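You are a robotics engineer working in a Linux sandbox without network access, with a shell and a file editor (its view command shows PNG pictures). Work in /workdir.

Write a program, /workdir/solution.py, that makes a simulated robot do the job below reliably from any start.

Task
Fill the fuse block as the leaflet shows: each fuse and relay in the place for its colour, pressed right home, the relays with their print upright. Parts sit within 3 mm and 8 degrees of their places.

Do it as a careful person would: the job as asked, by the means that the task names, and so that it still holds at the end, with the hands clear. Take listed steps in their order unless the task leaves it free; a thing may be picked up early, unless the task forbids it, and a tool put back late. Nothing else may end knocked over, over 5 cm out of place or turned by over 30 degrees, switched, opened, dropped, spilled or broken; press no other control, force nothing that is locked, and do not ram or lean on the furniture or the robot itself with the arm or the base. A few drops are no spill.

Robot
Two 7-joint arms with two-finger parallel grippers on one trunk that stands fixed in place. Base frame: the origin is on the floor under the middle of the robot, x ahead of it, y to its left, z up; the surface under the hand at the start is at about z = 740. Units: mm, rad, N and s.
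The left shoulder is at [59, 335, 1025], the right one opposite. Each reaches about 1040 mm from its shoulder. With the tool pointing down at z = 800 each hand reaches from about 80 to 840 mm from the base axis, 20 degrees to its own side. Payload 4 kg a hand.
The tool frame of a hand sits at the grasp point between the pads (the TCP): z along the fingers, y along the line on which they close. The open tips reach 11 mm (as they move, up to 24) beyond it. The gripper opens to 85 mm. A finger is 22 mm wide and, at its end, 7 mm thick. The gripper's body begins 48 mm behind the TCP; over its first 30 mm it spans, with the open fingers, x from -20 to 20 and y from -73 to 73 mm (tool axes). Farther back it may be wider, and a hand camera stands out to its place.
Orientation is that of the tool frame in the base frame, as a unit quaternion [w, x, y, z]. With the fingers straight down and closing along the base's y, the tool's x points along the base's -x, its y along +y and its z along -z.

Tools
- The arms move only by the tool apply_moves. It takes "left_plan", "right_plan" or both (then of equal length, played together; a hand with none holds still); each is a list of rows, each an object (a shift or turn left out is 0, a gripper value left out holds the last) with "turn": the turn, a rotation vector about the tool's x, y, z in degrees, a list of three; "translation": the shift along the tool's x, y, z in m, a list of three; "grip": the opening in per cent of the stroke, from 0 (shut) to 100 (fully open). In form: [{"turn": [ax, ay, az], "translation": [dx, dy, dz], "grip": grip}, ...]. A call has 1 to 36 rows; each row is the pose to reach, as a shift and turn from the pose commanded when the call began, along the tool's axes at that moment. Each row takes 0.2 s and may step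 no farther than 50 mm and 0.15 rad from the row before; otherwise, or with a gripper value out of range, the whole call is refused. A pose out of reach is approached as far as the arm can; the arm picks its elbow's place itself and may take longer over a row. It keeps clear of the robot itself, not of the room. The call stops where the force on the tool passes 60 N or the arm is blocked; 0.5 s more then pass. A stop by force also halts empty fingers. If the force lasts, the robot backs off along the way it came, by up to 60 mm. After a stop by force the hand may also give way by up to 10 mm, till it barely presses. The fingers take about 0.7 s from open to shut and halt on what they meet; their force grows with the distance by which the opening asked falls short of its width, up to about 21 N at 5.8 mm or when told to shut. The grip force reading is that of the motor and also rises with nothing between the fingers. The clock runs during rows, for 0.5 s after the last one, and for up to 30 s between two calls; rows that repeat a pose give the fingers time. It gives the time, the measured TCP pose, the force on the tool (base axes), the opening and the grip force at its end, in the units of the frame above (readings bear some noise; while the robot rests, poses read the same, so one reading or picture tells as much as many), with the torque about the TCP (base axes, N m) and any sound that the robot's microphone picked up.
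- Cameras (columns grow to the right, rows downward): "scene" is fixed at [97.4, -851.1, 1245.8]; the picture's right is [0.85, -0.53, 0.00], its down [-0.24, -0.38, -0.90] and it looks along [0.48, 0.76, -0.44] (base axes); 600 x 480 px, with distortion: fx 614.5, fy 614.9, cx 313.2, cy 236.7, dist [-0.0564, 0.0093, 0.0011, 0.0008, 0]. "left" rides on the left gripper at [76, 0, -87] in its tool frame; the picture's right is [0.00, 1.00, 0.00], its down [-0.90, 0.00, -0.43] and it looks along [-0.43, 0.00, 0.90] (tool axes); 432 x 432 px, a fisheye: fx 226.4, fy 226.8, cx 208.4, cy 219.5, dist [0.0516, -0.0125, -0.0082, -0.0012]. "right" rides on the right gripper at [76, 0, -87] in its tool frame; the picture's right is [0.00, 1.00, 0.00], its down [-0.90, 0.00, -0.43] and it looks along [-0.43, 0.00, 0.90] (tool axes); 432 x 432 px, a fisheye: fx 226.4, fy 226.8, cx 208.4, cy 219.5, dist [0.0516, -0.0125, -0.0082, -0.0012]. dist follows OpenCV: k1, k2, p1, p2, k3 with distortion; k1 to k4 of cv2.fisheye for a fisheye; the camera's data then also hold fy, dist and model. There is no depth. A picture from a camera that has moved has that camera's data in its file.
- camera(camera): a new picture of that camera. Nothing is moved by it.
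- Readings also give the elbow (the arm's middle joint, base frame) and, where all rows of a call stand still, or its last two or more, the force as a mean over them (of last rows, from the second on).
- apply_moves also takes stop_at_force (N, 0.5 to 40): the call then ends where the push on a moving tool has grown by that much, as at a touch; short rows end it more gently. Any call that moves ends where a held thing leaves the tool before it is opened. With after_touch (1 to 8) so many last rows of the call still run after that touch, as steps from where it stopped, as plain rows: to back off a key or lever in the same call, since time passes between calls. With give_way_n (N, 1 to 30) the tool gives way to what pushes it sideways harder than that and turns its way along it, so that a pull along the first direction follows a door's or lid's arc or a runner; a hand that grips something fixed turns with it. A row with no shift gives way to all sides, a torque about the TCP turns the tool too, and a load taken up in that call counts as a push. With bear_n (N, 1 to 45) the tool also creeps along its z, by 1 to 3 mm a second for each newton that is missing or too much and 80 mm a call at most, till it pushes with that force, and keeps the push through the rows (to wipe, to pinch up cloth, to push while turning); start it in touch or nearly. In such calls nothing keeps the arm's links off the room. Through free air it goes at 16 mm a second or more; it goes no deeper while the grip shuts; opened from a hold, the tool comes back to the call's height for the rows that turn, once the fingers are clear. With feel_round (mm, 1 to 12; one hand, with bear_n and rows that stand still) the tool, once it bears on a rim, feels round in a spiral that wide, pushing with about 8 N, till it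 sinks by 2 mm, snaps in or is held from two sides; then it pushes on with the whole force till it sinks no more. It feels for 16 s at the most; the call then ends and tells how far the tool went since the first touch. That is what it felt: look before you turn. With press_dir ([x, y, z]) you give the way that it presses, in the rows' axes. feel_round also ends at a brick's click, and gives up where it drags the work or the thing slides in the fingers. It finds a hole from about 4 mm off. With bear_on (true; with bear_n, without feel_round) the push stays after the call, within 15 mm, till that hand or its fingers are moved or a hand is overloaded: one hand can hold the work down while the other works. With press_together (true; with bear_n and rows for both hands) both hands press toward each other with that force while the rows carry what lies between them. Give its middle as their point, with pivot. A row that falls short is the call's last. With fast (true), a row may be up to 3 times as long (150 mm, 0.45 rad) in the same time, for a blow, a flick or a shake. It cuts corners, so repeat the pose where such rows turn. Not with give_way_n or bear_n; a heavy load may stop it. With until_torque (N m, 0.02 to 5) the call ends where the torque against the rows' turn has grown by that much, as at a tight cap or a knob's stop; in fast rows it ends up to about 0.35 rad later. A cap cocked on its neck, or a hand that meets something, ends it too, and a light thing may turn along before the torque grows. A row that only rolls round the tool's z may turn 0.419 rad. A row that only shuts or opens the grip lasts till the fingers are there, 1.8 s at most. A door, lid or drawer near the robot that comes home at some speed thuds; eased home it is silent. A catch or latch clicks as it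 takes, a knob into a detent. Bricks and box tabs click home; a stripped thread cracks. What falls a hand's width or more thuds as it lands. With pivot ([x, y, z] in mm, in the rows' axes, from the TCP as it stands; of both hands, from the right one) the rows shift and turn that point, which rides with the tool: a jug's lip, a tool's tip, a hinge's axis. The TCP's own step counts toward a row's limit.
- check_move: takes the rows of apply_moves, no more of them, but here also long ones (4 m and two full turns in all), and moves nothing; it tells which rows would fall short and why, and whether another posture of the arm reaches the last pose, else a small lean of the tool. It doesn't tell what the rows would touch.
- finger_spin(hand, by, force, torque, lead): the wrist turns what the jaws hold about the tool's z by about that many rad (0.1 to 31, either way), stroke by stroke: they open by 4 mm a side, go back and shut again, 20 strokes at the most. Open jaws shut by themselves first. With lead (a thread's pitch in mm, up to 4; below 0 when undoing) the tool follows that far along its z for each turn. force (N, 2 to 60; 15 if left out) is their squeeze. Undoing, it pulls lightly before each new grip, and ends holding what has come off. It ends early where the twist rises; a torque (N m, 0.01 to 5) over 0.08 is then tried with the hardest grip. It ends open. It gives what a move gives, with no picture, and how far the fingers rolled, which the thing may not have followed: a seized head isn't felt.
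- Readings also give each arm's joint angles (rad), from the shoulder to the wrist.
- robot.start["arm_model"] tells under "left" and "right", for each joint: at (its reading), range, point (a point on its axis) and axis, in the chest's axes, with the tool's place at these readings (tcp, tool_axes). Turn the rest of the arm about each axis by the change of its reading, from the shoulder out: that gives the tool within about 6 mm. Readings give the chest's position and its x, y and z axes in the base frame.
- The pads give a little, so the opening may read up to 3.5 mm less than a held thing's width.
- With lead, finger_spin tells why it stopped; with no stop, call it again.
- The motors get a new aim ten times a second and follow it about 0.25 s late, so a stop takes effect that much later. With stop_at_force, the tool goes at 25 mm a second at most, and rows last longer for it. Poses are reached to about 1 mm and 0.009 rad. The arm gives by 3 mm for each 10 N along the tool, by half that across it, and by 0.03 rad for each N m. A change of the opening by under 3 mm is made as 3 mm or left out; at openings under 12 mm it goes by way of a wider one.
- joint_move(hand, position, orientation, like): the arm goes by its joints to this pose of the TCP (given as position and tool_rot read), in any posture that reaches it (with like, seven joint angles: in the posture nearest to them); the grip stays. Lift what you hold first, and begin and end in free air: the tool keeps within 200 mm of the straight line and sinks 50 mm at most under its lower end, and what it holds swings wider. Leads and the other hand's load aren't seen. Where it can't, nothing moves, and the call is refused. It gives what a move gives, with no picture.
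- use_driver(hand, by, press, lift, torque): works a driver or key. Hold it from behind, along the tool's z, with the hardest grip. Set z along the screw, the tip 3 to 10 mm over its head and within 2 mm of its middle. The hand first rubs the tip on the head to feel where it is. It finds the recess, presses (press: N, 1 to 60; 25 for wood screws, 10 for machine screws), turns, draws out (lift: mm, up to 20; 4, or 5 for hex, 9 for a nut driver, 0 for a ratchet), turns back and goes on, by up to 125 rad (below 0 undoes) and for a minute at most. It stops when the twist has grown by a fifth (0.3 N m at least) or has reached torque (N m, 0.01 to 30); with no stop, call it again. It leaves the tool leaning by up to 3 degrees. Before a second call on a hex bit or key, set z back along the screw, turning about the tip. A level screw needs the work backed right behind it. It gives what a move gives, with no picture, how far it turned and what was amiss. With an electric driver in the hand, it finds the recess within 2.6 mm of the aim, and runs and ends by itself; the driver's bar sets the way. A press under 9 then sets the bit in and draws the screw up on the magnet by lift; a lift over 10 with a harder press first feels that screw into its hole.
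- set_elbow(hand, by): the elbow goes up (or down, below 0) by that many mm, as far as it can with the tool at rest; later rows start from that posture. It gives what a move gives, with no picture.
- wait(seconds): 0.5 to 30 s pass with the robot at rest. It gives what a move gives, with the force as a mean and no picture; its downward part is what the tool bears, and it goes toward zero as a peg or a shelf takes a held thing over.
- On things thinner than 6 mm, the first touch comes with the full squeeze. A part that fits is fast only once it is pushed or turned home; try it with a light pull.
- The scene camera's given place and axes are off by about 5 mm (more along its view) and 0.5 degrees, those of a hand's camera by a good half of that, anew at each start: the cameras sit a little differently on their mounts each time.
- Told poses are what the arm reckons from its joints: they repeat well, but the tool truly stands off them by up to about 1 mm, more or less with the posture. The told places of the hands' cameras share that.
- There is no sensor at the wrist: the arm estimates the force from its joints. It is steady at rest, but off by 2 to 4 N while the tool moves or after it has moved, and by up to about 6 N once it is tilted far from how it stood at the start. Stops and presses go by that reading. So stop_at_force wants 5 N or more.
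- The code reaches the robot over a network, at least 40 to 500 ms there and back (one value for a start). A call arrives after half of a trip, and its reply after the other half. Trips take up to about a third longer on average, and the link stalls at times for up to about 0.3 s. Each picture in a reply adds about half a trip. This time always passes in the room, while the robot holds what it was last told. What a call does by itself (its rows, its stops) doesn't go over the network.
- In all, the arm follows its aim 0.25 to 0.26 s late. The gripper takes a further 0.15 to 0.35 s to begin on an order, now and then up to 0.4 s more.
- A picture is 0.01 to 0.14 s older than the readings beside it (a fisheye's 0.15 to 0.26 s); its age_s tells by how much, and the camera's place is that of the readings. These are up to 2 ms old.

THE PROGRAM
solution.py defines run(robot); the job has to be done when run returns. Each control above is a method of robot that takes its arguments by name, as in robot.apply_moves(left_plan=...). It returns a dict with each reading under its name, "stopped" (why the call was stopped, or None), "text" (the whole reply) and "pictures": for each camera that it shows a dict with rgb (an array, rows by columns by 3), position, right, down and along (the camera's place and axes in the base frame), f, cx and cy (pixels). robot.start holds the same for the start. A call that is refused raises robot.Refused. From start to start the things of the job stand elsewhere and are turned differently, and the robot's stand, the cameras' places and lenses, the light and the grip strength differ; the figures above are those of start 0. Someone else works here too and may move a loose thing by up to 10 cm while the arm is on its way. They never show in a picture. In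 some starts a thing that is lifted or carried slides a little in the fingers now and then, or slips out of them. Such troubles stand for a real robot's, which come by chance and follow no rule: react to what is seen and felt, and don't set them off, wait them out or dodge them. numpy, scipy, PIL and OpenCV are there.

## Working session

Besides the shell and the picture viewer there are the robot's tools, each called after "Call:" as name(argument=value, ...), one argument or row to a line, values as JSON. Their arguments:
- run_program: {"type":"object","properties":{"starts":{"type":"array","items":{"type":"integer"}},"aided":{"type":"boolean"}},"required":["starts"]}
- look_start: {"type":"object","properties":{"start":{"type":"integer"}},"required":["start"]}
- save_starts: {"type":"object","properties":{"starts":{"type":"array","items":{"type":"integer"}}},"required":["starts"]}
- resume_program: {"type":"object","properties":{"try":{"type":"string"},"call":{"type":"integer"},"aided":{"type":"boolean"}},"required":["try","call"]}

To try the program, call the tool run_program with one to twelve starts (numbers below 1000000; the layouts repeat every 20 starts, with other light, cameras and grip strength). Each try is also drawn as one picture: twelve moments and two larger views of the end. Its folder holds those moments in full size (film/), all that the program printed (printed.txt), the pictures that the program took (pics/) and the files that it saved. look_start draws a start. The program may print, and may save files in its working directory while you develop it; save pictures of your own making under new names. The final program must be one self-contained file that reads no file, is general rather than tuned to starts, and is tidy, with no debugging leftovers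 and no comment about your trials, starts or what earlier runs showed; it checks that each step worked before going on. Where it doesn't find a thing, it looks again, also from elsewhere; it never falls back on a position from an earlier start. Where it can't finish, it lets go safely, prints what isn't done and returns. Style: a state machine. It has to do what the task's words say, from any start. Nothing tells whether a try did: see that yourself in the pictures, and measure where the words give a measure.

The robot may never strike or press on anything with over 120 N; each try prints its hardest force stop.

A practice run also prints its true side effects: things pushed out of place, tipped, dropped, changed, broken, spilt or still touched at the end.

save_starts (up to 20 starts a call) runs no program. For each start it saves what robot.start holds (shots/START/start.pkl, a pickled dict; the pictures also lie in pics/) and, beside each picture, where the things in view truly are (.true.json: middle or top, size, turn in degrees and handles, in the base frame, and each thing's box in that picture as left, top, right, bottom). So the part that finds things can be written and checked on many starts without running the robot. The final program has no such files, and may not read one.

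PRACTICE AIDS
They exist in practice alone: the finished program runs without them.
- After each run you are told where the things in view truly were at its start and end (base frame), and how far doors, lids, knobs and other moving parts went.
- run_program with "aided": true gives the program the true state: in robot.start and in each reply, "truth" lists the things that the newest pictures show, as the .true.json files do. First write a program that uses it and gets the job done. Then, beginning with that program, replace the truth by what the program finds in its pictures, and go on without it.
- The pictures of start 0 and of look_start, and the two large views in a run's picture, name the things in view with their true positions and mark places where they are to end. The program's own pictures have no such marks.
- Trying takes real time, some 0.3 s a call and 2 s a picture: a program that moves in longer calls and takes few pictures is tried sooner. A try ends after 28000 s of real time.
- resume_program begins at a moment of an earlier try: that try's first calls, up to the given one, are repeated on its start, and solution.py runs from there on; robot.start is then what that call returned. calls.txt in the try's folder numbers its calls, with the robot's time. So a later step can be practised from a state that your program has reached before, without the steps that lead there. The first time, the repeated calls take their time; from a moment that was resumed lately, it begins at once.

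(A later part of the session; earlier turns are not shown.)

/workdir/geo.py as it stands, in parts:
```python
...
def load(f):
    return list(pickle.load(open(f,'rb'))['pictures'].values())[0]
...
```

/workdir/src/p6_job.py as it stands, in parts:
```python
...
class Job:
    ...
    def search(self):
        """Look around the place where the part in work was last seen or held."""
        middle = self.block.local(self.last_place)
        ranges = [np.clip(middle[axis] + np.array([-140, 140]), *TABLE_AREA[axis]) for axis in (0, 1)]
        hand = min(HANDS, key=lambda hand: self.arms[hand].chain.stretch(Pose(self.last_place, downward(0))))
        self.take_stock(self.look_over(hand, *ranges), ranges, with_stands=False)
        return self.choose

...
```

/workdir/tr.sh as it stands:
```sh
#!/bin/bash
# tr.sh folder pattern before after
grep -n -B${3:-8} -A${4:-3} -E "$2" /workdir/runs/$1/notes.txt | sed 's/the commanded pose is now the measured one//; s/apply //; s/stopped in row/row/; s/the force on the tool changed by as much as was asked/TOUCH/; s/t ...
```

```bash
cd /workdir && for r in 018_start25 018_start34 017_start23; do echo == $r; ./tr.sh $r "60 N|passed|force on the tool (went|pass|exc)" 4 2 260; done; python3 - <<'E'
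import pickle
for r in '018_start25 018_start34 017_start23'.split():
    log=pickle.load(open(f'runs/{r}/log.pkl','rb'))
    for n,(name,kw,x) in enumerate(log):
        s=x.get('stopped')
        if s and 'as much as was asked' not in s and 'left the tool' not in s and 'feel' not in s[:400]:
            print(r,n,{k:(v if 'plan' not in k else len(v)) for k,v in kw.items()},s)
E
```

```text
== 018_start25
4-   [3] joint r 0 t 12.5 p [420.6, -49.1, 914.0] F [-0.3, -0.6, 0.8] op 85.1 q [0.66, 0.48, -0.0, 1.68, 0.0, 0.98, -0.66] 
5-   [4] camera right
6-   [5] r 5 t 16.0 p [483.1, -99.2, 824.3] F [-1.8, -1.0, -0.2] op 0.0 q [0.51, 0.67, 0.01, 1.69, -0.0, 0.79, -0.5] 
7-   [6] r 12 stop_at_force t 18.4 p [483.1, -99.3, 798.0] F [0.8, -1.0, 2.6] op 0.0 q [0.51, 0.71, 0.01, 1.71, -0.0, 0.72, -0.5] row 9 (right hand): TOUCH; 
8:   [7] r 5 stop_at_force t 19.2 p [483.0, -98.7, 797.9] F [0.1, -0.6, 2.4] op 0.0 q [0.51, 0.71, 0.01, 1.71, -0.0, 0.72, -0.5] row 2 (right hand): the force on the tool passed its limit at 60 N (the readings are from after the stop); the commande
9-   [8] r 3 t 20.4 p [483.4, -99.2, 838.0] F [0.3, 0.9, -0.6] op 0.0 q [0.51, 0.64, 0.01, 1.68, -0.0, 0.82, -0.5] 
10-calibrate t20.4 n8 
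== 018_start34
399-   [331] l 2 t 714.0 p [496.1, 259.5, 812.7] F [-0.2, 0.6, 1.4] op 0.0 q [0.17, 0.62, 0.02, 1.84, -0.02, 0.68, -0.1] 
400-drag t714.0 n331 green s10 at [496.3 260.1 744.6] pins [-10.   1.  -1.] sc 2.33 drag left cost 14.8 op 0.0 h -3
401-   [332] l 12 stop_at_force t 717.1 p [496.0, 259.7, 774.9] F [-0.6, 1.1, 1.8] op 0.0 q [0.17, 0.7, 0.02, 1.87, -0.02, 0.58, -0.09] row 12 (left hand): TOUCH; 
402-   [333] l 3 stop_at_force t 718.2 p [496.4, 259.6, 775.0] F [-0.3, 0.6, 0.7] op 0.0 q [0.17, 0.7, 0.02, 1.87, -0.02, 0.58, -0.09] row 3 (left hand): TOUCH; 
403:   [334] l 34 bear_n t 720.5 p [482.4, 262.2, 774.9] F [-0.5, 0.4, 0.4] op 2.1 q [0.17, 0.67, 0.02, 1.93, -0.02, 0.52, -0.1] row 9 (left hand): the force on the tool passed its limit at 60 N (the readings are from after the stop); the commanded
404-   [335] l 4 t 722.0 p [481.6, 261.1, 829.0] F [-0.2, 0.1, -1.1] op 0.0 q [0.18, 0.56, 0.02, 1.9, -0.01, 0.67, -0.1] 
405-choose t722.0 n335 
== 017_start23
5-   [4] joint r 0 t 14.2 p [470.4, -99.7, 913.9] F [0.5, -0.1, 1.9] op 85.2 q [0.52, 0.51, 0.01, 1.62, -0.01, 1.01, -0.5] 
6-   [5] camera right
7-   [6] r 5 t 17.4 p [530.4, -153.6, 823.7] F [0.5, -2.1, 0.7] op 0.0 q [0.37, 0.7, 0.02, 1.62, -0.02, 0.82, -0.35] 
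8-   [7] r 12 stop_at_force t 20.0 p [530.6, -153.9, 797.8] F [-1.1, -1.8, 1.5] op 0.0 q [0.37, 0.74, 0.02, 1.63, -0.02, 0.76, -0.35] row 9 (right hand): TOUCH; 
9:   [8] r 7 bear_n t 21.7 p [531.2, -154.7, 798.0] F [-0.2, -1.0, 1.5] op 0.0 q [0.37, 0.74, 0.02, 1.64, -0.02, 0.76, -0.34] row 5 (right hand): the force on the tool passed its limit at 60 N (the readings are from after the stop); the commande
10-   [9] r 3 t 23.0 p [531.3, -154.3, 837.7] F [0.1, 0.6, 1.0] op 0.0 q [0.37, 0.68, 0.02, 1.6, -0.02, 0.86, -0.35] 
11-calibrate t23.0 n9 
018_start25 7 {'right_plan': 5, 'stop_at_force': 6} stopped in row 2 (right hand): the force on the tool passed its limit at 60 N (the readings are from after the stop); the commanded pose is now the measured one
018_start25 122 {'left_plan': 7, 'bear_n': 25.0, 'feel_round': 4} stopped in row 7 (left hand): it sank and bears again, or is held from two sides; the commanded pose is now the measured one
018_start25 195 {'right_plan': 7, 'bear_n': 25.0, 'feel_round': 4} stopped in row 7 (right hand): it sank and bears again, or is held from two sides; the commanded pose is now the measured one
018_start25 216 {'right_plan': 7, 'bear_n': 25.0, 'feel_round': 4} stopped in row 7 (right hand): it sank and bears again, or is held from two sides; the commanded pose is now the measured one
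018_start25 254 {'left_plan': 7, 'bear_n': 25.0, 'feel_round': 4} stopped in row 7 (left hand): it sank and bears again, or is held from two sides; the commanded pose is now the measured one
018_start25 283 {'right_plan': 7, 'bear_n': 25.0, 'feel_round': 4} stopped in row 7 (right hand): it sank and bears again, or is held from two sides; the commanded pose is now the measured one
018_start25 328 {'right_plan': 7, 'bear_n': 25.0, 'feel_round': 4} stopped in row 7 (right hand): it sank and bears again, or is held from two sides; the commanded pose is now the measured one
018_start25 364 {'right_plan': 7, 'bear_n': 25.0, 'feel_round': 4} stopped in row 7 (right hand): it sank and bears again, or is held from two sides; the commanded pose is now the measured one
018_start34 120 {'left_plan': 7, 'bear_n': 25.0, 'feel_round': 4} stopped in row 7 (left hand): it sank and bears again, or is held from two sides; the commanded pose is now the measured one
018_start34 156 {'left_plan': 7, 'bear_n': 25.0, 'feel_round': 4} stopped in row 7 (left hand): it sank and bears again, or is held from two sides; the commanded pose is now the measured one
018_start34 193 {'left_plan': 7, 'bear_n': 25.0, 'feel_round': 4} stopped in row 7 (left hand): it sank and bears again, or is held from two sides; the commanded pose is now the measured one
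018_start34 231 {'left_plan': 7, 'bear_n': 25.0, 'feel_round': 4} stopped in row 7 (left hand): it sank and bears again, or is held from two sides; the commanded pose is now the measured one
018_start34 262 {'right_plan': 7, 'bear_n': 25.0, 'feel_round': 4} stopped in row 7 (right hand): it sank and bears again, or is held from two sides; the commanded pose is now the measured one
018_start34 307 {'right_plan': 7, 'bear_n': 25.0, 'feel_round': 4} stopped in row 7 (right hand): it sank and bears again, or is held from two sides; the commanded pose is now the measured one
018_start34 323 {'left_plan': 7, 'bear_n': 25.0, 'feel_round': 4} stopped in row 7 (left hand): it sank and bears again, or is held from two sides; the commanded pose is now the measured one
018_start34 334 {'left_plan': 34, 'bear_n': 10.0} stopped in row 9 (left hand): the force on the tool passed its limit at 60 N (the readings are from after the stop); the commanded pose is now the measured one
017_start23 8 {'right_plan': 7, 'bear_n': 10.0} stopped in row 5 (right hand): the force on the tool passed its limit at 60 N (the readings are from after the stop); the commanded pose is now the measured one
017_start23 121 {'right_plan': 7, 'bear_n': 25.0, 'feel_round': 4} stopped in row 7 (right hand): it sank and bears again, or is held from two sides; the commanded pose is now the measured one
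017_start23 159 {'right_plan': 7, 'bear_n': 25.0, 'feel_round': 4} stopped in row 7 (right hand): it sank and bears again, or is held from two sides; the commanded pose is now the measured one
017_start23 175 {'left_plan': 7, 'bear_n': 25.0, 'feel_round': 4} stopped in row 7 (left hand): it sank and bears again, or is held from two sides; the commanded pose is now the measured one
017_start23 211 {'right_plan': 7, 'bear_n': 25.0, 'feel_round': 4} stopped in row 7 (right hand): it sank and bears again, or is held from two sides; the commanded pose is now the measured one
017_start23 249 {'right_plan': 7, 'bear_n': 25.0, 'feel_round': 4} stopped in row 7 (right hand): it sank and bears again, or is held from two sides; the commanded pose is now the measured one
017_start23 299 {'right_plan': 7, 'bear_n': 25.0, 'feel_round': 4} stopped in row 7 (right hand): it sank and bears again, or is held from two sides; the commanded pose is now the measured one
017_start23 364 {'right_plan': 7, 'bear_n': 25.0, 'feel_round': 4} stopped in row 7 (right hand): it sank and bears again, or is held from two sides; the commanded pose is now the measured one
017_start23 414 {'right_plan': 7, 'bear_n': 25.0, 'feel_round': 4} stopped in row 7 (right hand): it sank and bears again, or is held from two sides; the commanded pose is now the measured one
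017_start23 480 {'right_plan': 7, 'bear_n': 25.0, 'feel_round': 4} stopped in row 7 (right hand): it sank and bears again, or is held from two sides; the commanded pose is now the measured one
017_start23 518 {'right_plan': 7, 'bear_n': 25.0, 'feel_round': 4} stopped in row 7 (right hand): it sank and bears again, or is held from two sides; the commanded pose is now the measured one
017_start23 554 {'left_plan': 7, 'bear_n': 25.0, 'feel_round': 4} stopped in row 7 (left hand): it sank and bears again, or is held from two sides; the commanded pose is now the measured one
017_start23 591 {'left_plan': 7, 'bear_n': 25.0, 'feel_round': 4} stopped in row 7 (left hand): it sank and bears again, or is held from two sides; the commanded pose is now the measured one
017_start23 646 {'right_plan': 7, 'bear_n': 25.0, 'feel_round': 4} stopped in row 7 (right hand): it sank and bears again, or is held from two sides; the commanded pose is now the measured one
017_start23 739 {'left_plan': 7, 'bear_n': 25.0, 'feel_round': 4} stopped in row 7 (left hand): it sank and bears again, or is held from two sides; the commanded pose is now the measured one
```

```bash
cd /workdir && ls runs/018_start25 runs/017_start23; tail -3 runs/018_start25/printed.txt; grep -ril "hardest" runs | head; sed -n 5,12p runs/018_start25/calls.txt | cut -c1-300
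```

```text
runs/017_start23:
calls.txt
film
film.png
log.pkl
notes.txt
pics
printed.txt
resume.pkl
solution.py
states.pkl

runs/018_start25:
calls.txt
film
film.png
log.pkl
notes.txt
pics
printed.txt
resume.pkl
solution.py
states.pkl
to fill: 6 grey, 12 grey, 5 white, 13 white, 2 yellow, 8 yellow, 0 green, 10 green, 3 orange, 7 orange, 4 red, 9 red, 1 blue, 11 blue
insert: the part has slipped out of the fingers
calls 402 sim 823.8 real 972 cpu 55
runs/008_start0/printed.txt
runs/014_start8/notes.txt
runs/014_start8/log.pkl
runs/017_start23/log.pkl
runs/018_start34/log.pkl
runs/018_start25/log.pkl
runs/013_start19/log.pkl
5 16.0 s apply_moves
6 18.4 s apply_moves
7 19.2 s apply_moves
8 20.4 s apply_moves
9 22.0 s apply_moves
10 22.0 s camera
11 23.7 s apply_moves
12 23.7 s camera
```

```bash
cd /workdir && cat src/p3_vision.py src/p4_leaflet.py
```

```text
# ------------------------------------------------------------------ colours and edges

FUSE_HUES = {"yellow": 50.0, "green": 135.0, "orange": 22.0, "red": 0.0, "blue": 220.0}
RELAY_COLOURS = ("grey", "white")
TABLE_COLOUR = np.float32([1.06, 1.0, 0.88])


def kind_of(colour):
    return "relay" if colour in RELAY_COLOURS else "fuse"


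def ramp(values, start, end):
    """0 at start, 1 at end and beyond."""
    return np.clip((values - start) / (end - start), 0, 1)


def blurred(image, sigma):
    return cv2.GaussianBlur(image, (0, 0), sigma)


def tint_of(colours):
    """Red and blue against green, as logarithms."""
    logs = np.log(np.asarray(colours, np.float32) + 2)
    return logs[..., ::2] - logs[..., 1:2]


def table_tint(views, block):
    """The tint that the bare table has in these views, all of one camera."""
    points = plane_grid(block * Pose([0, 0, -BLOCK_HEIGHT]), (-210, -90), (-400, 400), 5.0)
    return np.median(np.vstack([tint_of(values[seen]) for values, seen in (view.sample(points) for view in views)]), 0)


def picked(image, columns, rows):
    """An image's values at a grid of pixel places."""
    return cv2.remap(image, np.asarray(columns, np.float32), np.asarray(rows, np.float32), cv2.INTER_LINEAR)


class Sight:
    """What a view shows: how like each colour every pixel is, and which way its edges run.

    Its maps are kept as small whole numbers, since a survey holds dozens of sights.
    """

    def __init__(self, view, tint, block):
        self.view = view
        on_block = view.silhouette(block(surface_points(BLOCK_BOXES[0], 30.0)))
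        image = view.rgb.astype(np.float32)
        balanced = self._balance(blurred(image, 0.6), tint, (view.clear > 0) & ~on_block)
        self.percent = {name: cv2.convertScaleAbs(values * view.clear, alpha=100)
                        for name, values in self._likeness(balanced, on_block).items()}
        sharp = 1000 * self._edges(image) * view.clear[..., None]
        self.edges_per_mille = [blurred(sharp, 0.7).astype(np.int16), blurred(2 * sharp, 1.8).astype(np.int16)]

    @staticmethod
    def _balance(image, tint, off_block):
        """The picture in the light that falls on the table nearby."""
        table = (np.linalg.norm(tint_of(image) - tint, axis=-1) < 0.07) & off_block
        usual = np.exp([tint[0], 0, tint[1]]) * (np.median(image[table, 1]) if table.sum() > 500 else 130.0)
        weight = (table & (image[..., 1] > 0.5 * usual[1])).astype(np.float32)[..., None]
        small = blurred(cv2.resize(np.dstack([image * weight, weight]), None, fx=0.25, fy=0.25,
                                   interpolation=cv2.INTER_AREA), 5)
        light = (small[..., :3] + 0.02 * usual) / (small[..., 3:] + 0.02)
        return image / cv2.resize(light.astype(np.float32), image.shape[1::-1]) * TABLE_COLOUR

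    @staticmethod
    def _likeness(balanced, on_block):
        hue, saturation, value = cv2.split(cv2.cvtColor(balanced, cv2.COLOR_RGB2HSV))
        lit = ramp(value, 0.12, 0.25)

        def near(wanted, spread):
            return ramp(np.abs(wrap(hue - wanted)), 1.6 * spread, spread)

        # Glare makes colours pale but bright, and overexposure turns yellow greenish.
        vivid = saturation * np.maximum(value, 1)
        like = {name: near(FUSE_HUES[name], spread) * ramp(vivid, least, least + 0.15) * lit
                for name, spread, least in (("green", 25, 0.2), ("red", 8, 0.25), ("blue", 20, 0.2))}
        like["yellow"] = ramp(hue, 37, 42) * ramp(hue, 78, 70) * ramp(vivid, 0.33, 0.48) * lit
        like["orange"] = near(FUSE_HUES["orange"], 8) * ramp(saturation + 0.3 * value, 0.8, 0.95) * ramp(value, 0.3, 0.5)
        like["wood"] = near(27, 9) * ramp(saturation, 0.2, 0.3) * (1 - like["orange"])
        like["metal"] = ramp(saturation, 0.14, 0.08)
        like["grey"] = (ramp(saturation, 0.13, 0.07) * ramp(value, 1.3, 1.1)
                        * ramp(value - np.float32(0.3) * on_block, 0.25, 0.45))
        like["white"] = ramp(saturation, 0.17, 0.11) * ramp(value, 1.05, 1.2)
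        like["bright"] = balanced.mean(-1)
        return like

    @staticmethod
    def _edges(image):
        """Edge strength against its surroundings, as a vector at twice the gradient's angle."""
        bright = image.mean(-1, keepdims=True)
        channels = blurred(2.5 * image - 1.5 * bright, 0.6) / (blurred(bright, 3)[..., None] + 15)
        dx, dy = (cv2.Scharr(channels, cv2.CV_32F, *order) / 32 for order in ((1, 0), (0, 1)))
        energy = (dx * dx + dy * dy).mean(-1)
        doubled = np.dstack([(dx * dx - dy * dy).mean(-1), 2 * (dx * dy).mean(-1)])
        return doubled / np.sqrt((energy + 1e-8) * (blurred(energy, 2.5) + 0.015 ** 2))[..., None]

    def like(self, colour, columns, rows):
        return picked(self.percent[colour], columns, rows) / np.float32(100)

    def around(self, colour, point):
        """How like the colour the picture is in a ring just outside a part at this point."""
        radius = 26 * self.view.focal[0] / np.linalg.norm(point - self.view.camera.pos)
        ring = self.view.project(point) + radius * np.array([level(turn)[:2] for turn in range(0, 360, 15)])
        return float(self.like(colour, *ring.T).mean())

    def shows(self, point, slant=1.0):
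        """Whether the point is in plain sight, at no more than this slant from below the camera."""
        way = point - self.view.camera.pos
        return math.hypot(*way[:2]) < -slant * way[2] and bool(self.view.sample(point[None, None])[1][0, 0])


# ------------------------------------------------------------------ models

class Model:
    """A thing made of boxes and flat metal pins. The first box is its body, which is coloured and hides what is behind."""

    def __init__(self, boxes, spacing=3.0, pins=()):
        self.boxes = [np.array(box, float) for box in (*boxes, *pins)]
        self.body = self.boxes[0]
        self.pin_box = np.array([np.min(pins, (0, 2)), np.max(pins, (0, 2))]).T if pins else None
        self.outline = np.vstack([corners(box) for box in self.boxes])
        samples = []
        for box in self.boxes:
            for axis in np.flatnonzero(box[:, 1] > box[:, 0]):
                count = math.ceil(np.ptp(box[axis]) / spacing)
                marks = [sorted(set(ends)) for ends in box]
                marks[axis] = np.linspace(*box[axis], 2 * count + 1)[1::2]
                samples += [(*point, *np.eye(3)[axis] * np.ptp(box[axis]) / count) for point in itertools.product(*marks)]
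        samples = np.unique(np.round(samples, 2), axis=0).astype(np.float32)
        self.points, along = samples[:, :3], samples[:, 3:]
        self.inside = corners([low + (high - low) * np.array([0.12, 0.5, 0.88]) for low, high in self.body])
        self.metal = np.array([np.mean(pin, 1) + (0, 0, shift) for pin in pins for shift in (-1, 3)]).reshape(-1, 3)
        self.samples = [np.float32([*points.T, np.ones(len(points))])
                        for points in (self.points, self.points + along / 4, self.inside, self.metal)]

    def hidden(self, points, eyes):
        """For each eye and point (in the model's frame), whether the body stands between them."""
        enter, leave = np.float32(0), np.float32(np.inf)
        for eye, point, ends in zip(np.float32(eyes.T), np.float32(points.T), np.float32(self.body + (0.3, -0.3))):
            way = eye[:, None] - point + 1e-6
            low, high = (ends[0] - point) / way, (ends[1] - point) / way
            enter, leave = np.maximum(enter, np.minimum(low, high)), np.minimum(leave, np.maximum(low, high))
        return enter < leave

    def evidence(self, colour, sights, places, rots, coarse=False):
        """For many poses at once: the length of edge found, the length in sight, and how well the colours fit."""
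        found, shown, paint, metal = np.zeros((4, len(places)))
        for sight in sights:
            view = sight.view
            carries = np.dstack([view.camera.rot.T @ rots, view.camera.local(places)]).astype(np.float32)
            starts, ends, inside, pins = (view.through_lens(*carries.transpose(1, 0, 2) @ points) for points in self.samples)
            eyes = np.einsum("nji,nj->ni", rots, view.camera.pos - places)
            du, dv = ends[0] - starts[0], ends[1] - starts[1]
            squared = du * du + dv * dv + 1e-6
            edges = picked(sight.edges_per_mille[coarse], *starts)
            weight = np.sqrt(squared) * (picked(view.clear, *starts) & ~self.hidden(self.points, eyes))
            millimetres = 4 * np.linalg.norm(eyes, axis=1) / view.focal[0]
            match = (edges[..., 0] * (dv * dv - du * du) - edges[..., 1] * (2 * du * dv)) / squared
            found += millimetres * (weight * match).sum(1) / 1000
            shown += millimetres * weight.sum(1)
            paint += sight.like(colour, *inside).mean(1)
            if len(self.metal):
                metal += ((sight.like("metal", *pins) - 0.4) * ~self.hidden(self.metal, eyes)).mean(1)
        return np.array([found, shown, paint, metal]) / len(sights)

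    def score(self, colour, sights, places, rots, coarse=False):
        found, shown, paint, metal = self.evidence(colour, sights, places, rots, coarse)
        return (found - 0.25 * shown) / (2 * np.ptp(self.body, 1).sum()) + paint + 0.15 * metal


def plates(middles, z_range):
    """Flat pins, each given as its middle's x and y and its sizes along them."""
    return [((x - size_x / 2, x + size_x / 2), (y - size_y / 2, y + size_y / 2), z_range)
            for x, y, size_x, size_y in middles]


# A part's frame lies in the middle of its body, with z toward the pins. In its socket x points to the far row.
PARTS = {"fuse": Model([((-14.5, 14.5), (-4, 4), (-10.8, 10.8))],
                       pins=plates([(-8.1, 0, 8, 0), (8.1, 0, 8, 0)], (10.8, 23.6))),
         "relay": Model([((-14, 14), (-14, 14), (-12.6, 12.6))],
                        pins=plates([(0, -8.4, 6.3, 0), (0, 8.4, 6.3, 0), (-8.4, 0, 6.3, 0), (8.4, 0, 0, 6.3)], (12.6, 24.4)))}
STANDS = [Model([((-length, length), (-26, 26), (0, 21))]
                + [((-length, length), (y, y), (21, 21)) for y in rails], spacing=6.0)
          for length, rails in ((92, (-13, -3.3, 3.3, 13)), (62, (-12.5, 12.5)))]


def climb(score, pose, steps, rounds=14):
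    """The best pose near this one and its score, by trying ever finer shifts and turns.

    Each of the steps is a shift (mm) and a turn (degrees) in the base frame, about the pose's own place.
    """
    random = np.random.default_rng(0)
    steps = np.asarray(steps, float)
    tries, size, best = 12 * len(steps), 1.0, -math.inf
    for _ in range(rounds):
        amounts = random.normal(size=(tries, len(steps))) * (random.random((tries, len(steps))) < 0.6)
        amounts[0] = 0
        moves = size * amounts @ steps
        places = pose.pos + moves[:, :3]
        rots = Rotation.from_rotvec(moves[:, 3:], degrees=True).as_matrix() @ pose.rot
        scores = score(places, rots)
        top = int(np.argmax(scores))
        pose, best = Pose(places[top], rots[top]), scores[top]
        size *= 0.6 if top == 0 else 0.9
    return pose, float(best)


SLIDING = np.diag([1.5, 1.5, 0, 0, 0, 4.0])[[0, 1, 5]]
FREE = np.diag([1.0, 1.0, 1.5, 5.0, 5.0, 3.0])


def nearest_sights(sights, point, count=6):
    """The sights that show this point best."""
    showing = [sight for sight in sights if sight.shows(point, 1.1)]
    return sorted(showing, key=lambda sight: np.linalg.norm(sight.view.camera.pos - point))[:count]


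def likeness_from_above(sights, points, colours):
    """Mean likeness to each colour on a level grid, over the sights that look steeply onto it."""
    total = np.zeros((*points.shape[:2], len(colours)), np.float32)
    weights = np.full(points.shape[:2], 0.3, np.float32)
    for sight in sights:
        camera = sight.view.camera.pos
        radius = camera[2] - points[0, 0, 2]
        weight = ramp(np.hypot(*(points - camera)[..., :2].transpose(2, 0, 1)), 1.1 * radius, 0.7 * radius)
        if not weight.any():
            continue
        window = ndimage.find_objects((weight > 0).astype(int))[0]
        pixels = cv2.split(np.float32(sight.view.project(points[window])))
        weight = weight[window] * picked(sight.view.clear, *pixels)
        weights[window] += weight
        total[window] += weight[..., None] * np.dstack([sight.like(name, *pixels) for name in colours])
    return total / weights[..., None]


def find_stands(sights, area):
    """Model and pose of each wooden stand in an area, a level grid on the table at a 2 mm step."""
    wood = likeness_from_above(sights, area + (0, 0, 14), ["wood"])[..., 0] - 0.35
    guesses = []
    for model, yaw in itertools.product(STANDS, range(0, 180, 6)):
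        local = np.abs(Pose(rot=about("z", yaw)).local(plane_grid(Pose(), (-112, 112), (-112, 112), 2.0)))
        outside = (local[..., :2] - model.body[:2, 1]).max(-1)
        kernel = np.select([outside < 0, outside < 12], [1 / (outside < 0).sum(), -0.4 / (outside < 0).sum()])
        fit = cv2.filter2D(wood, -1, kernel.astype(np.float32), borderType=cv2.BORDER_REPLICATE)
        for cell in np.argwhere((fit > 0.25) & (fit == cv2.dilate(fit, np.ones((25, 25))))):
            guesses.append((fit[tuple(cell)] * model.body[0, 1] ** 0.3, model, Pose(area[tuple(cell)], about("z", yaw))))
    stands = []
    for _, model, pose in sorted(guesses, key=lambda guess: -guess[0]):
        if any(box_distance(other.local(pose(model.inside * (0.6, 0, 1))), taken.body).min() < 5 for taken, other in stands):
            continue
        seeing = nearest_sights(sights, pose.pos, 8)
        if seeing:
            stands.append(fit_stand(model, pose, seeing))
    return stands


def fit_stand(model, pose, sights):
    """Model and pose of the stand that lies about here; its edges tell which of the two kinds it is."""
    def settled(model, pose, size):
        return climb(lambda places, rots: model.score("wood", sights, places, rots, size > 1), pose,
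                     SLIDING * (1, 1, 1, 1, 1, 0.3) * size, 8)[0]

    pose = settled(model, pose, 1.5)
    places = pose(np.outer(np.arange(-40, 41, 2), (1, 0, 0)))
    found, shown = np.array([each.evidence("wood", sights, places, np.tile(pose.rot, (len(places), 1, 1)))[:2]
                             for each in STANDS]).transpose(1, 0, 2)
    kind, index = np.unravel_index(np.argmax(found - 0.25 * shown), found.shape)
    return STANDS[kind], settled(STANDS[kind], Pose(places[index], pose.rot), 0.5)


# ------------------------------------------------------------------ loose parts

PINS_DOWN = np.diag([1.0, -1.0, -1.0])
PINS_AHEAD = np.array([[0.0, 0, 1], [1, 0, 0], [0, 1, 0]])
# The ways in which a part can rest: its orientation, the turn after which it looks the same, and its least height.
# A fuse stays upright only in a stand or a socket.
ATTITUDES = {"fuse": [(about("y", 3) @ PINS_AHEAD, 360, 4.3), (PINS_DOWN, 180, 31.6),
                      (PINS_AHEAD @ about("z", 90), 360, 14.5)],
             "relay": [(PINS_AHEAD, 360, 14.0), (PINS_DOWN, 90, 24.4), (np.eye(3), 90, 12.6)]}
LEAST_SCORE = {"fuse": 0.65, "relay": 0.85}
SURE_SCORE = 1.15


class Part:
    """A loose fuse or relay, as last seen."""

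    def __init__(self, colour, pose, score=0.0):
        self.colour, self.kind, self.pose, self.score = colour, kind_of(colour), pose, score
        self.model = PARTS[self.kind]
        self.size = np.ptp(self.model.body, 1)

    def __str__(self):
        return f"{self.colour} {self.kind}"

    @property
    def pins(self):
        return self.pose.rot[:, 2]


def fit_part(colour, sights, place, table, spread=6.0):
    """The part of this colour that lies about here, in whatever attitude."""
    kind = kind_of(colour)
    model, guesses = PARTS[kind], []
    shifts = np.linspace(-spread, spread, 2 * round(spread / 3) + 1)
    for attitude, period, least in ATTITUDES[kind]:
        heights = table + least + np.arange(0, 62, 4.5)
        near = (heights > place[2] - 8 - model.body[1, 1]) & (heights < place[2] + 9)
        heights = heights[near][:4] if near.any() else heights[:1]
        for sector in range(0, period, 90):
            poses = corners([place[0] + shifts, place[1] + shifts, heights, range(sector, sector + 90, 15)])
            rots = Rotation.from_euler("z", poses[:, 3:], degrees=True).as_matrix() @ attitude
            scores = model.score(colour, sights[:4], poses[:, :3], rots, coarse=True)
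            top = np.argmax(scores)
            guesses.append((scores[top], Pose(poses[top, :3], rots[top])))
    guesses = sorted(guesses, key=lambda guess: -guess[0])[:5]
    return max((refine_part(Part(colour, pose), sights, table) for _, pose in guesses), key=lambda part: part.score)


def at_rest(part):
    """The orientation nearest to a part's own in which it can rest, and its middle's height over what it rests on."""
    attitude, _, least = max(ATTITUDES[part.kind], key=lambda way: np.abs(way[0][2]) @ np.abs(part.pose.rot[2]))
    up = np.abs(attitude[2]) * np.sign(part.pose.rot[2] + 1e-9)
    if part.kind == "fuse" and abs(up[1]) > 0.9:
        up[2] = attitude[2, 2]
    return turned_onto(part.pose.rot @ up, UP) @ part.pose.rot, part.model.body[2, 1] if up[2] > 0.9 else least


def refine_part(part, sights, table):
    """The same part, fitted closely. It may lean or lie raised only where the pictures clearly say so."""
    def score(places, rots, coarse=False):
        sunk = table - places[:, 2] - (rots[:, 2] @ part.model.outline.T).min(1)
        return part.model.score(part.colour, sights, places, rots, coarse) - 0.05 * (sunk - 0.5).clip(0)

    pose, _ = climb(lambda places, rots: score(places, rots, True), part.pose, FREE * 1.3, 5)
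    leaning, best = climb(score, pose, FREE * 0.7, 9)
    rot, least = at_rest(Part(part.colour, leaning))
    pose, level_best = climb(score, Pose(leaning.pos, rot), FREE[[0, 1, 2, 5]] * 0.6, 6)
    if level_best < best - 0.2 and turn_between(pose, leaning) > 5:
        pose, level_best = leaning, best
    if leaning.pos[2] < table + least + 8:
        ray = leaning.pos - np.mean([sight.view.camera.pos for sight in sights], 0)
        lowered = Pose(leaning.pos + ray * (table + least - leaning.pos[2]) / ray[2], rot)
        lying, lying_best = climb(score, lowered, SLIDING * 0.5, 6)
        if lying_best > level_best - 0.25:
            pose = lying
    return Part(part.colour, pose, best - 0.8 * np.mean([sight.around(part.colour, pose.pos) for sight in sights]))


def confirm_part(part, sights, table):
    """The part as these sights show it, at or close to its known place; None if it isn't there."""
    same, anew = refine_part(part, sights, table), fit_part(part.colour, sights, part.pose.pos, table, 9)
    seen = anew if anew.score > same.score + 0.12 else same
    return seen if seen.score > np.clip(0.6 * part.score, LEAST_SCORE[part.kind], SURE_SCORE) else None


def fit_held(part, tool, held, sights):
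    """A held part's pose in the tool's frame. It stays as reckoned unless it has clearly slid or turned between the pads."""
    reckoned = tool * held

    def score(places, rots, coarse=False):
        slid = np.linalg.norm(places - reckoned.pos, axis=1)
        return part.model.score(part.colour, sights, places, rots, coarse) - 0.01 * slid

    x, y, z = tool.rot.T
    steps = np.array([[*x, 0, 0, 0], [*z, 0, 0, 0], [0, 0, 0, *3 * y], [*0.3 * y, 0, 0, 0]])
    _, unmoved = climb(score, reckoned, 0.4 * steps, 4)
    pose, _ = climb(lambda places, rots: score(places, rots, True), reckoned, 2.5 * steps, 8)
    pose, best = climb(score, pose, 0.7 * steps, 10)
    if best < unmoved + 0.15:
        return held
    moved = tool.inverse() * pose
    return Pose(moved.pos * (1, 0, 1), moved.rot)


def find_roll(part, pose, sights, doubt):
    """By how much a relay's pose must be turned about its pins for them to match the sights.

    The pose as given is put at a disadvantage by the doubt.
    """
    scores = [climb(lambda places, rots: part.model.score(part.colour, sights, places, rots),
                    pose * Pose(rot=about("z", roll)), np.eye(6)[:3], 6)[1] for roll in range(0, 360, 90)]
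    note("rolls", np.round(np.array(scores) * 100))
    return 90 * int(np.argmax(np.subtract(scores, (doubt, 0, 0, 0))))


def is_seated(part, sight, block, socket):
    """Whether the sight shows the part's body in its place, and not the empty socket."""
    body = Model([part.model.body])
    _, score = climb(lambda places, rots: body.score(part.colour, [sight], places, rots), part.pose, np.eye(6)[:2], 6)
    note("seated", socket, round(score, 2))
    return score > 0.75 and not sight_sockets(sight.view, block, [socket], 4)


def relay_colour(part, sights):
    """Grey or white, by how bright the relay's upper face is against the table."""
    face = plane_grid(Pose(part.pose.pos + UP * 13), (-8, 8), (-8, 8), 4.0)
    values = [np.median(sight.like("bright", *sight.view.project(face).T)) for sight in sights]
    return "white" if np.median(values) > 1.24 else "grey"


def find_parts(sights, area, wanted_area, counts, table, doubted):
    """What looks like loose parts in an area, with the colours to be counted. At doubted places it scores less."""
    found = []
    for colour, place, _ in sorted(colour_spots(sights, area, wanted_area, list(counts)), key=lambda spot: -spot[2]):
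        seeing = nearest_sights(sights, place)
        sure = [part for part in found if part.score > SURE_SCORE]
        if (len(seeing) >= 2 and sum(part.colour == colour for part in sure) < counts[colour]
                and all(box_distance(part.pose.local(place), part.model.body) > 3 for part in sure)):
            part = fit_part(colour, seeing, place, table)
            part.score -= 0.3 * sum(math.dist(part.pose.pos[:2], other[:2]) < 15 for other in doubted)
            if part.kind == "relay" and all(each in counts for each in RELAY_COLOURS):
                part.colour = relay_colour(part, seeing)
            found.append(part)
    return found


def best_parts(candidates, counts):
    """The most convincing of these parts: one at each place, and of each colour no more than its count."""
    parts = []
    for part in sorted(candidates, key=lambda part: -part.score):
        if (part.score > LEAST_SCORE[part.kind]
                and sum(other.colour == part.colour for other in parts) < counts[part.colour]
                and all(np.linalg.norm(other.pose.pos - part.pose.pos) > 9 for other in parts)):
            parts.append(part)
    return parts


def colour_spots(sights, area, wanted_area, colours):
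    """Places in space over an area (a level grid on the table, at a 2 mm step) that look like each colour."""
    best, best_height = np.zeros((2, *area.shape[:2], len(colours)), np.float32)
    for height in range(4, 76, 7):
        layer = likeness_from_above(sights, area + UP * height, colours)
        layer = (blurred(layer, 3.5) - blurred(layer, 14)).reshape(best.shape) * wanted_area[..., None]
        best_height[layer > best] = height
        best = np.maximum(best, layer)
    spots = []
    for colour, like, heights in zip(colours, cv2.split(best), cv2.split(best_height)):
        cells = np.argwhere((like > 0.17) & (like == cv2.dilate(like, np.ones((15, 15)))))
        for cell in sorted(map(tuple, cells), key=lambda cell: -like[cell])[:6]:
            spots.append((colour, area[cell] + UP * heights[cell], like[cell]))
    return spots


# ------------------------------------------------------------------ the leaflet

# The sheet's frame lies in the middle of its foot line, with x up the slope and y to the left.
SHEET_SLOPE = 60.0
PLAN_MARKS = [(43.1 + 0.413 * x, -101.2 + 0.413 * y) for _, (x, y, _) in SOCKETS]
STEP_ICONS = [(267, y) for y in (10.5, -90.5, -191.5)] + [(178, y) for y in (111.5, 10.5, -90.5, -191.5)]
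COLOURS = (*FUSE_HUES, *RELAY_COLOURS)


def mosaic(views, points):
    """The views blended on a grid of points, each mostly as the nearest camera shows it; plain where none does."""
    weights = 1e-9
    total = weights * np.median(views[0].rgb[views[0].clear > 0])
    for view in views:
        image, seen = view.sample(points)
        weight = (seen * (150 / np.linalg.norm(points - view.camera.pos, axis=-1)) ** 8)[..., None]
        total, weights = total + image * weight, weights + weight
    return (total / weights).astype(np.float32)


def draw_sheet(step):
    """Brightness of the sheet's lower part: two dark pictures of the block under a row of steps."""
    x, y, _ = plane_grid(Pose(), (8, 188), (-204, 204), step).transpose(2, 0, 1)
    image = np.ones(x.shape, np.float32)
    image[(np.abs(x - 124) < 26) & (np.abs((y - 3) % 101 - 54) < 44)] = 0.6
    image[(np.abs(x - 41.9) < 26.7) & (np.abs(y + 101.1) < 59.7)] = 0.2
    image[(np.abs(x - 49.5 - 0.13 * (y - 101)) < 25) & (np.abs(y - 101 + 0.14 * (x - 49.5)) < 60)] = 0.2
    return blurred(image, 0.8)


def find_leaflet(views, block):
    """Pose of the leaflet's sheet, which stands behind the block; None if it isn't seen."""
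    def sheet_at(x, y, yaw):
        return block * Pose([x, y, -BLOCK_HEIGHT], about("z", yaw) @ about("y", -SHEET_SLOPE))

    def likeness(values, step, reach=0):
        points = plane_grid(sheet_at(*values), (8, 188), (-204 - reach, 204 + reach), step)
        return cv2.matchTemplate(grey(mosaic(views, points)), draw_sheet(step), cv2.TM_CCOEFF_NORMED)[0]

    guesses = [(scores.max(), x, 4 * scores.argmax() - 140, yaw)
               for x, yaw in itertools.product(range(70, 211, 10), range(-12, 13, 4))
               for scores in [likeness((x, 0, yaw), 4, 140)]]
    start = np.array(max(guesses)[1:], float)
    fit = minimize(lambda values: -likeness(values, 2)[0], start, method="Nelder-Mead",
                   options={"initial_simplex": start + np.vstack([np.zeros(3), np.diag([4, 4, 2])]), "xatol": 0.1})
    return sheet_at(*fit.x) if -fit.fun > 0.55 else None


def read_marks(views, sheet, marks, colours):
    """Which of the colours each printed mark has, each colour used once; None if more than one mark is unclear."""
    paper = np.median(mosaic(views, plane_grid(sheet, (20, 75), (-30, 20), 3.0)), (0, 1))
    costs = []
    for x, y in marks:
        patch = mosaic(views, plane_grid(sheet, (x - 4, x + 4), (y - 4, y + 4), 0.5)).reshape(-1, 3) / paper
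        strongest = patch[np.argsort(np.ptp(patch, axis=1) / (patch.max(1) + 0.2))[-len(patch) // 4:]].mean(0)
        hue, saturation, _ = cv2.cvtColor(strongest[None, None], cv2.COLOR_RGB2HSV)[0, 0]
        vivid = ramp(saturation, 0.13, 0.3)
        costs.append([abs(wrap(hue - FUSE_HUES[colour])) + 60 * (1 - vivid) if colour in FUSE_HUES
                      else 60 * vivid + 30 * abs(np.median(patch) - (colour == "white")) for colour in colours])
    rows, columns = linear_sum_assignment(costs)
    return [colours[n] for n in columns] if np.sort(np.array(costs)[rows, columns])[-2] < 30 else None


def read_leaflet(views, sheet):
    """The sockets to fill, as (number, colour) in the order of the steps; None if it can't be read."""
    plan = read_marks(views, sheet, PLAN_MARKS, 2 * COLOURS)
    steps = read_marks(views, sheet, STEP_ICONS, COLOURS)
    if not plan or not steps or any(kind_of(colour) != kind for colour, (kind, _) in zip(plan, SOCKETS)):
        return None
    return sorted(enumerate(plan), key=lambda job: steps.index(job[1]))
```

```bash
cd /workdir && cat > t44.py <<'E'
import pickle,glob,re,collections
C=collections.Counter()
for f in sorted(glob.glob('runs/0*_start*/log.pkl')):
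    r=f.split('/')[1]
    if int(r[:3])<12: continue
    try: log=pickle.load(open(f,'rb')); st=pickle.load(open(f.replace('log','states'),'rb'))
    except Exception as e: continue
    try: res=pickle.load(open(f.replace('log.pkl','resume.pkl'),'rb'))
    except: res=None
    R=dict(log[0][2])
    for n,(name,kw,x) in enumerate(log):
        if name=='apply_moves' and 'refused' not in x and (not res or n>res[1]):
            h='left' if 'left_plan' in kw else 'right'
            state=[s[0] for s in st if s[1]<n][-1] if [s for s in st if s[1]<n] else '?'
            kind='bear' if 'bear_n' in kw else 'touch' if 'stop_at_force' in kw else 'move'
            s=x.get('stopped') or ''
            hard='passed its limit' in s
            if R[h+'_opening']<3 and kind!='move': C[state,kind,kw.get('bear_n'),hard]+=1
            if hard: print(r,n,state,kind,kw.get('bear_n'),len(kw[h+'_plan']),'op',R[h+'_opening'],x[h+'_opening'],'F0',R[h+'_contact_force'],'p',R[h+'_position'],x[h+'_position'],re.search(r'row \d+',s).group(),re.search(r'at \d+ N',s).group())
        if name!='camera' and 'refused' not in x: R.update(x)
for k in sorted(C,key=str): print(k,C[k])
E
python3 t44.py
```

```text
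013_start19 171 approach bear 25 8 op 0.0 0.0 F0 [2.1, 0.8, 0.0] p [488.1, 370.7, 771.5] [492.4, 351.3, 772.2] row 4 at 60 N
017_start23 8 find_block bear 10.0 7 op 0.0 0.0 F0 [-1.1, -1.8, 1.5] p [530.6, -153.9, 797.8] [531.2, -154.7, 798.0] row 5 at 60 N
018_start25 7 find_block touch None 5 op 0.0 0.0 F0 [0.8, -1.0, 2.6] p [483.1, -99.3, 798.0] [483.0, -98.7, 797.9] row 2 at 60 N
018_start34 334 drag bear 10.0 34 op 0.0 2.1 F0 [-0.3, 0.6, 0.7] p [496.4, 259.6, 775.0] [482.4, 262.2, 774.9] row 9 at 60 N
('approach', 'bear', 15, False) 2
('approach', 'bear', 25, True) 1
('approach', 'bear', 3, False) 1
('approach', 'bear', 7, False) 2
('approach', 'touch', None, False) 6
('check_all', 'bear', 36.0, False) 1
('check_all', 'touch', None, False) 1
('drag', 'bear', 10, False) 105
('drag', 'bear', 10.0, True) 1
('drag', 'bear', 7, False) 5
('drag', 'touch', None, False) 99
('find_block', 'bear', 10.0, False) 7
('find_block', 'bear', 10.0, True) 1
('find_block', 'touch', None, False) 48
('find_block', 'touch', None, True) 1
('press', 'bear', 10.0, False) 5
('press', 'bear', 32.0, False) 4
('press', 'bear', 36.0, False) 6
('press', 'touch', None, False) 10
```

```bash
cd /workdir && cat > t45.py <<'E'
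import pickle,glob,sys,numpy as np
np.set_printoptions(precision=2,suppress=True,linewidth=200)
for f in sorted(glob.glob(f'runs/{sys.argv[1]}_start*/log.pkl')):
    log=pickle.load(open(f,'rb')); st=pickle.load(open(f.replace('log','states'),'rb'))
    by=st[-1][2]['block'][1]
    print(f.split('/')[1],'block',by)
    for h in ('left','right'):
        rows=[(n,x[h+'_elbow'],x[h+'_joint angles']) for n,(name,kw,x) in enumerate(log) if h+'_elbow' in x and n>10]
        E=np.array([r[1] for r in rows]); Q=np.array([r[2] for r in rows]); N=[r[0] for r in rows]
        s=1 if h=='left' else -1
        print('  ',h,'elbow out',(s*(E[:,1]-by[1])).max().round(),N[(s*E[:,1]).argmax()],'in',(s*E[:,1]).min(),N[(s*E[:,1]).argmin()],'zmin',E[:,2].min(),'q3',Q[:,2].min(),N[Q[:,2].argmin()],Q[:,2].max(),N[Q[:,2].argmax()],'q5',Q[:,4].min(),Q[:,4].max(),'q6min',Q[:,5].min(),'q7',Q[:,6].min(),Q[:,6].max())
E
python3 t45.py 017 | head -12; python3 t45.py 018
```

```text
017_start21 block [528.8  -19.85 774.25]
   left elbow out 501.0 232 in 73.8 641 zmin 1212.1 q3 -0.236 504 0.651 12 q5 -1.689 0.201 q6min 0.236 q7 -2.752 2.726
   right elbow out 420.0 140 in 95.0 311 zmin 1232.0 q3 -0.234 343 0.304 551 q5 -1.566 0.888 q6min 0.244 q7 -2.447 1.463
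017_start22 block [529.09 -18.01 774.45]
   left elbow out 440.0 184 in 74.8 446 zmin 1208.0 q3 -0.232 565 1.211 12 q5 -1.674 0.04 q6min 0.169 q7 -2.758 2.452
   right elbow out 421.0 192 in 92.0 275 zmin 1229.1 q3 -0.232 116 0.304 527 q5 -1.571 0.911 q6min 0.14 q7 -2.405 2.187
017_start23 block [529.   -70.02 774.35]
   left elbow out 500.0 12 in 50.0 554 zmin 1211.9 q3 -0.75 12 0.419 126 q5 -1.808 0.398 q6min 0.26 q7 -2.742 3.028
   right elbow out 408.0 663 in 119.9 299 zmin 1262.2 q3 -0.297 662 0.321 547 q5 -1.41 0.894 q6min 0.147 q7 -2.712 2.731
017_start27 block [578.74  29.63 774.35]
   left elbow out 412.0 385 in 104.0 662 zmin 1191.0 q3 -0.204 476 0.709 11 q5 -1.424 0.058 q6min 0.351 q7 -2.873 2.515
   right elbow out 442.0 283 in 66.0 216 zmin 1192.1 q3 -0.173 570 0.223 655 q5 -1.574 0.747 q6min 0.311 q7 -1.669 2.59
018_start24 block [ 578.99 -120.56  773.95]
   left elbow out 610.0 262 in 31.0 373 zmin 1224.9 q3 -0.942 12 0.719 371 q5 -1.724 0.597 q6min 0.358 q7 -2.398 2.449
   right elbow out 449.0 370 in 97.2 351 zmin 1187.9 q3 -0.522 357 0.515 348 q5 -1.199 0.766 q6min 0.204 q7 -2.635 2.677
018_start25 block [478.18 -20.12 774.25]
   left elbow out 600.0 326 in 76.0 253 zmin 1255.1 q3 -0.99 325 0.85 29 q5 -1.827 0.405 q6min 0.089 q7 -2.74 3.068
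   right elbow out 569.0 118 in 27.0 364 zmin 1113.0 q3 -1.072 207 0.787 369 q5 -1.733 1.105 q6min -0.086 q7 -2.367 2.625
018_start29 block [628.25  30.35 774.45]
   left elbow out 500.0 275 in 105.9 116 zmin 1183.0 q3 -0.459 272 0.799 12 q5 -1.333 0.126 q6min 0.445 q7 -2.74 2.597
   right elbow out 587.0 115 in 53.2 277 zmin 1128.9 q3 -1.037 169 0.586 282 q5 -1.414 0.66 q6min 0.283 q7 -2.231 2.791
018_start34 block [479.75  79.37 774.35]
   left elbow out 547.0 259 in 124.0 151 zmin 1182.1 q3 -1.009 259 0.693 11 q5 -1.471 0.77 q6min 0.152 q7 -2.656 2.562
   right elbow out 487.0 192 in 8.8 307 zmin 1202.1 q3 -0.764 223 0.744 311 q5 -2.004 0.866 q6min 0.082 q7 -2.662 1.627
```

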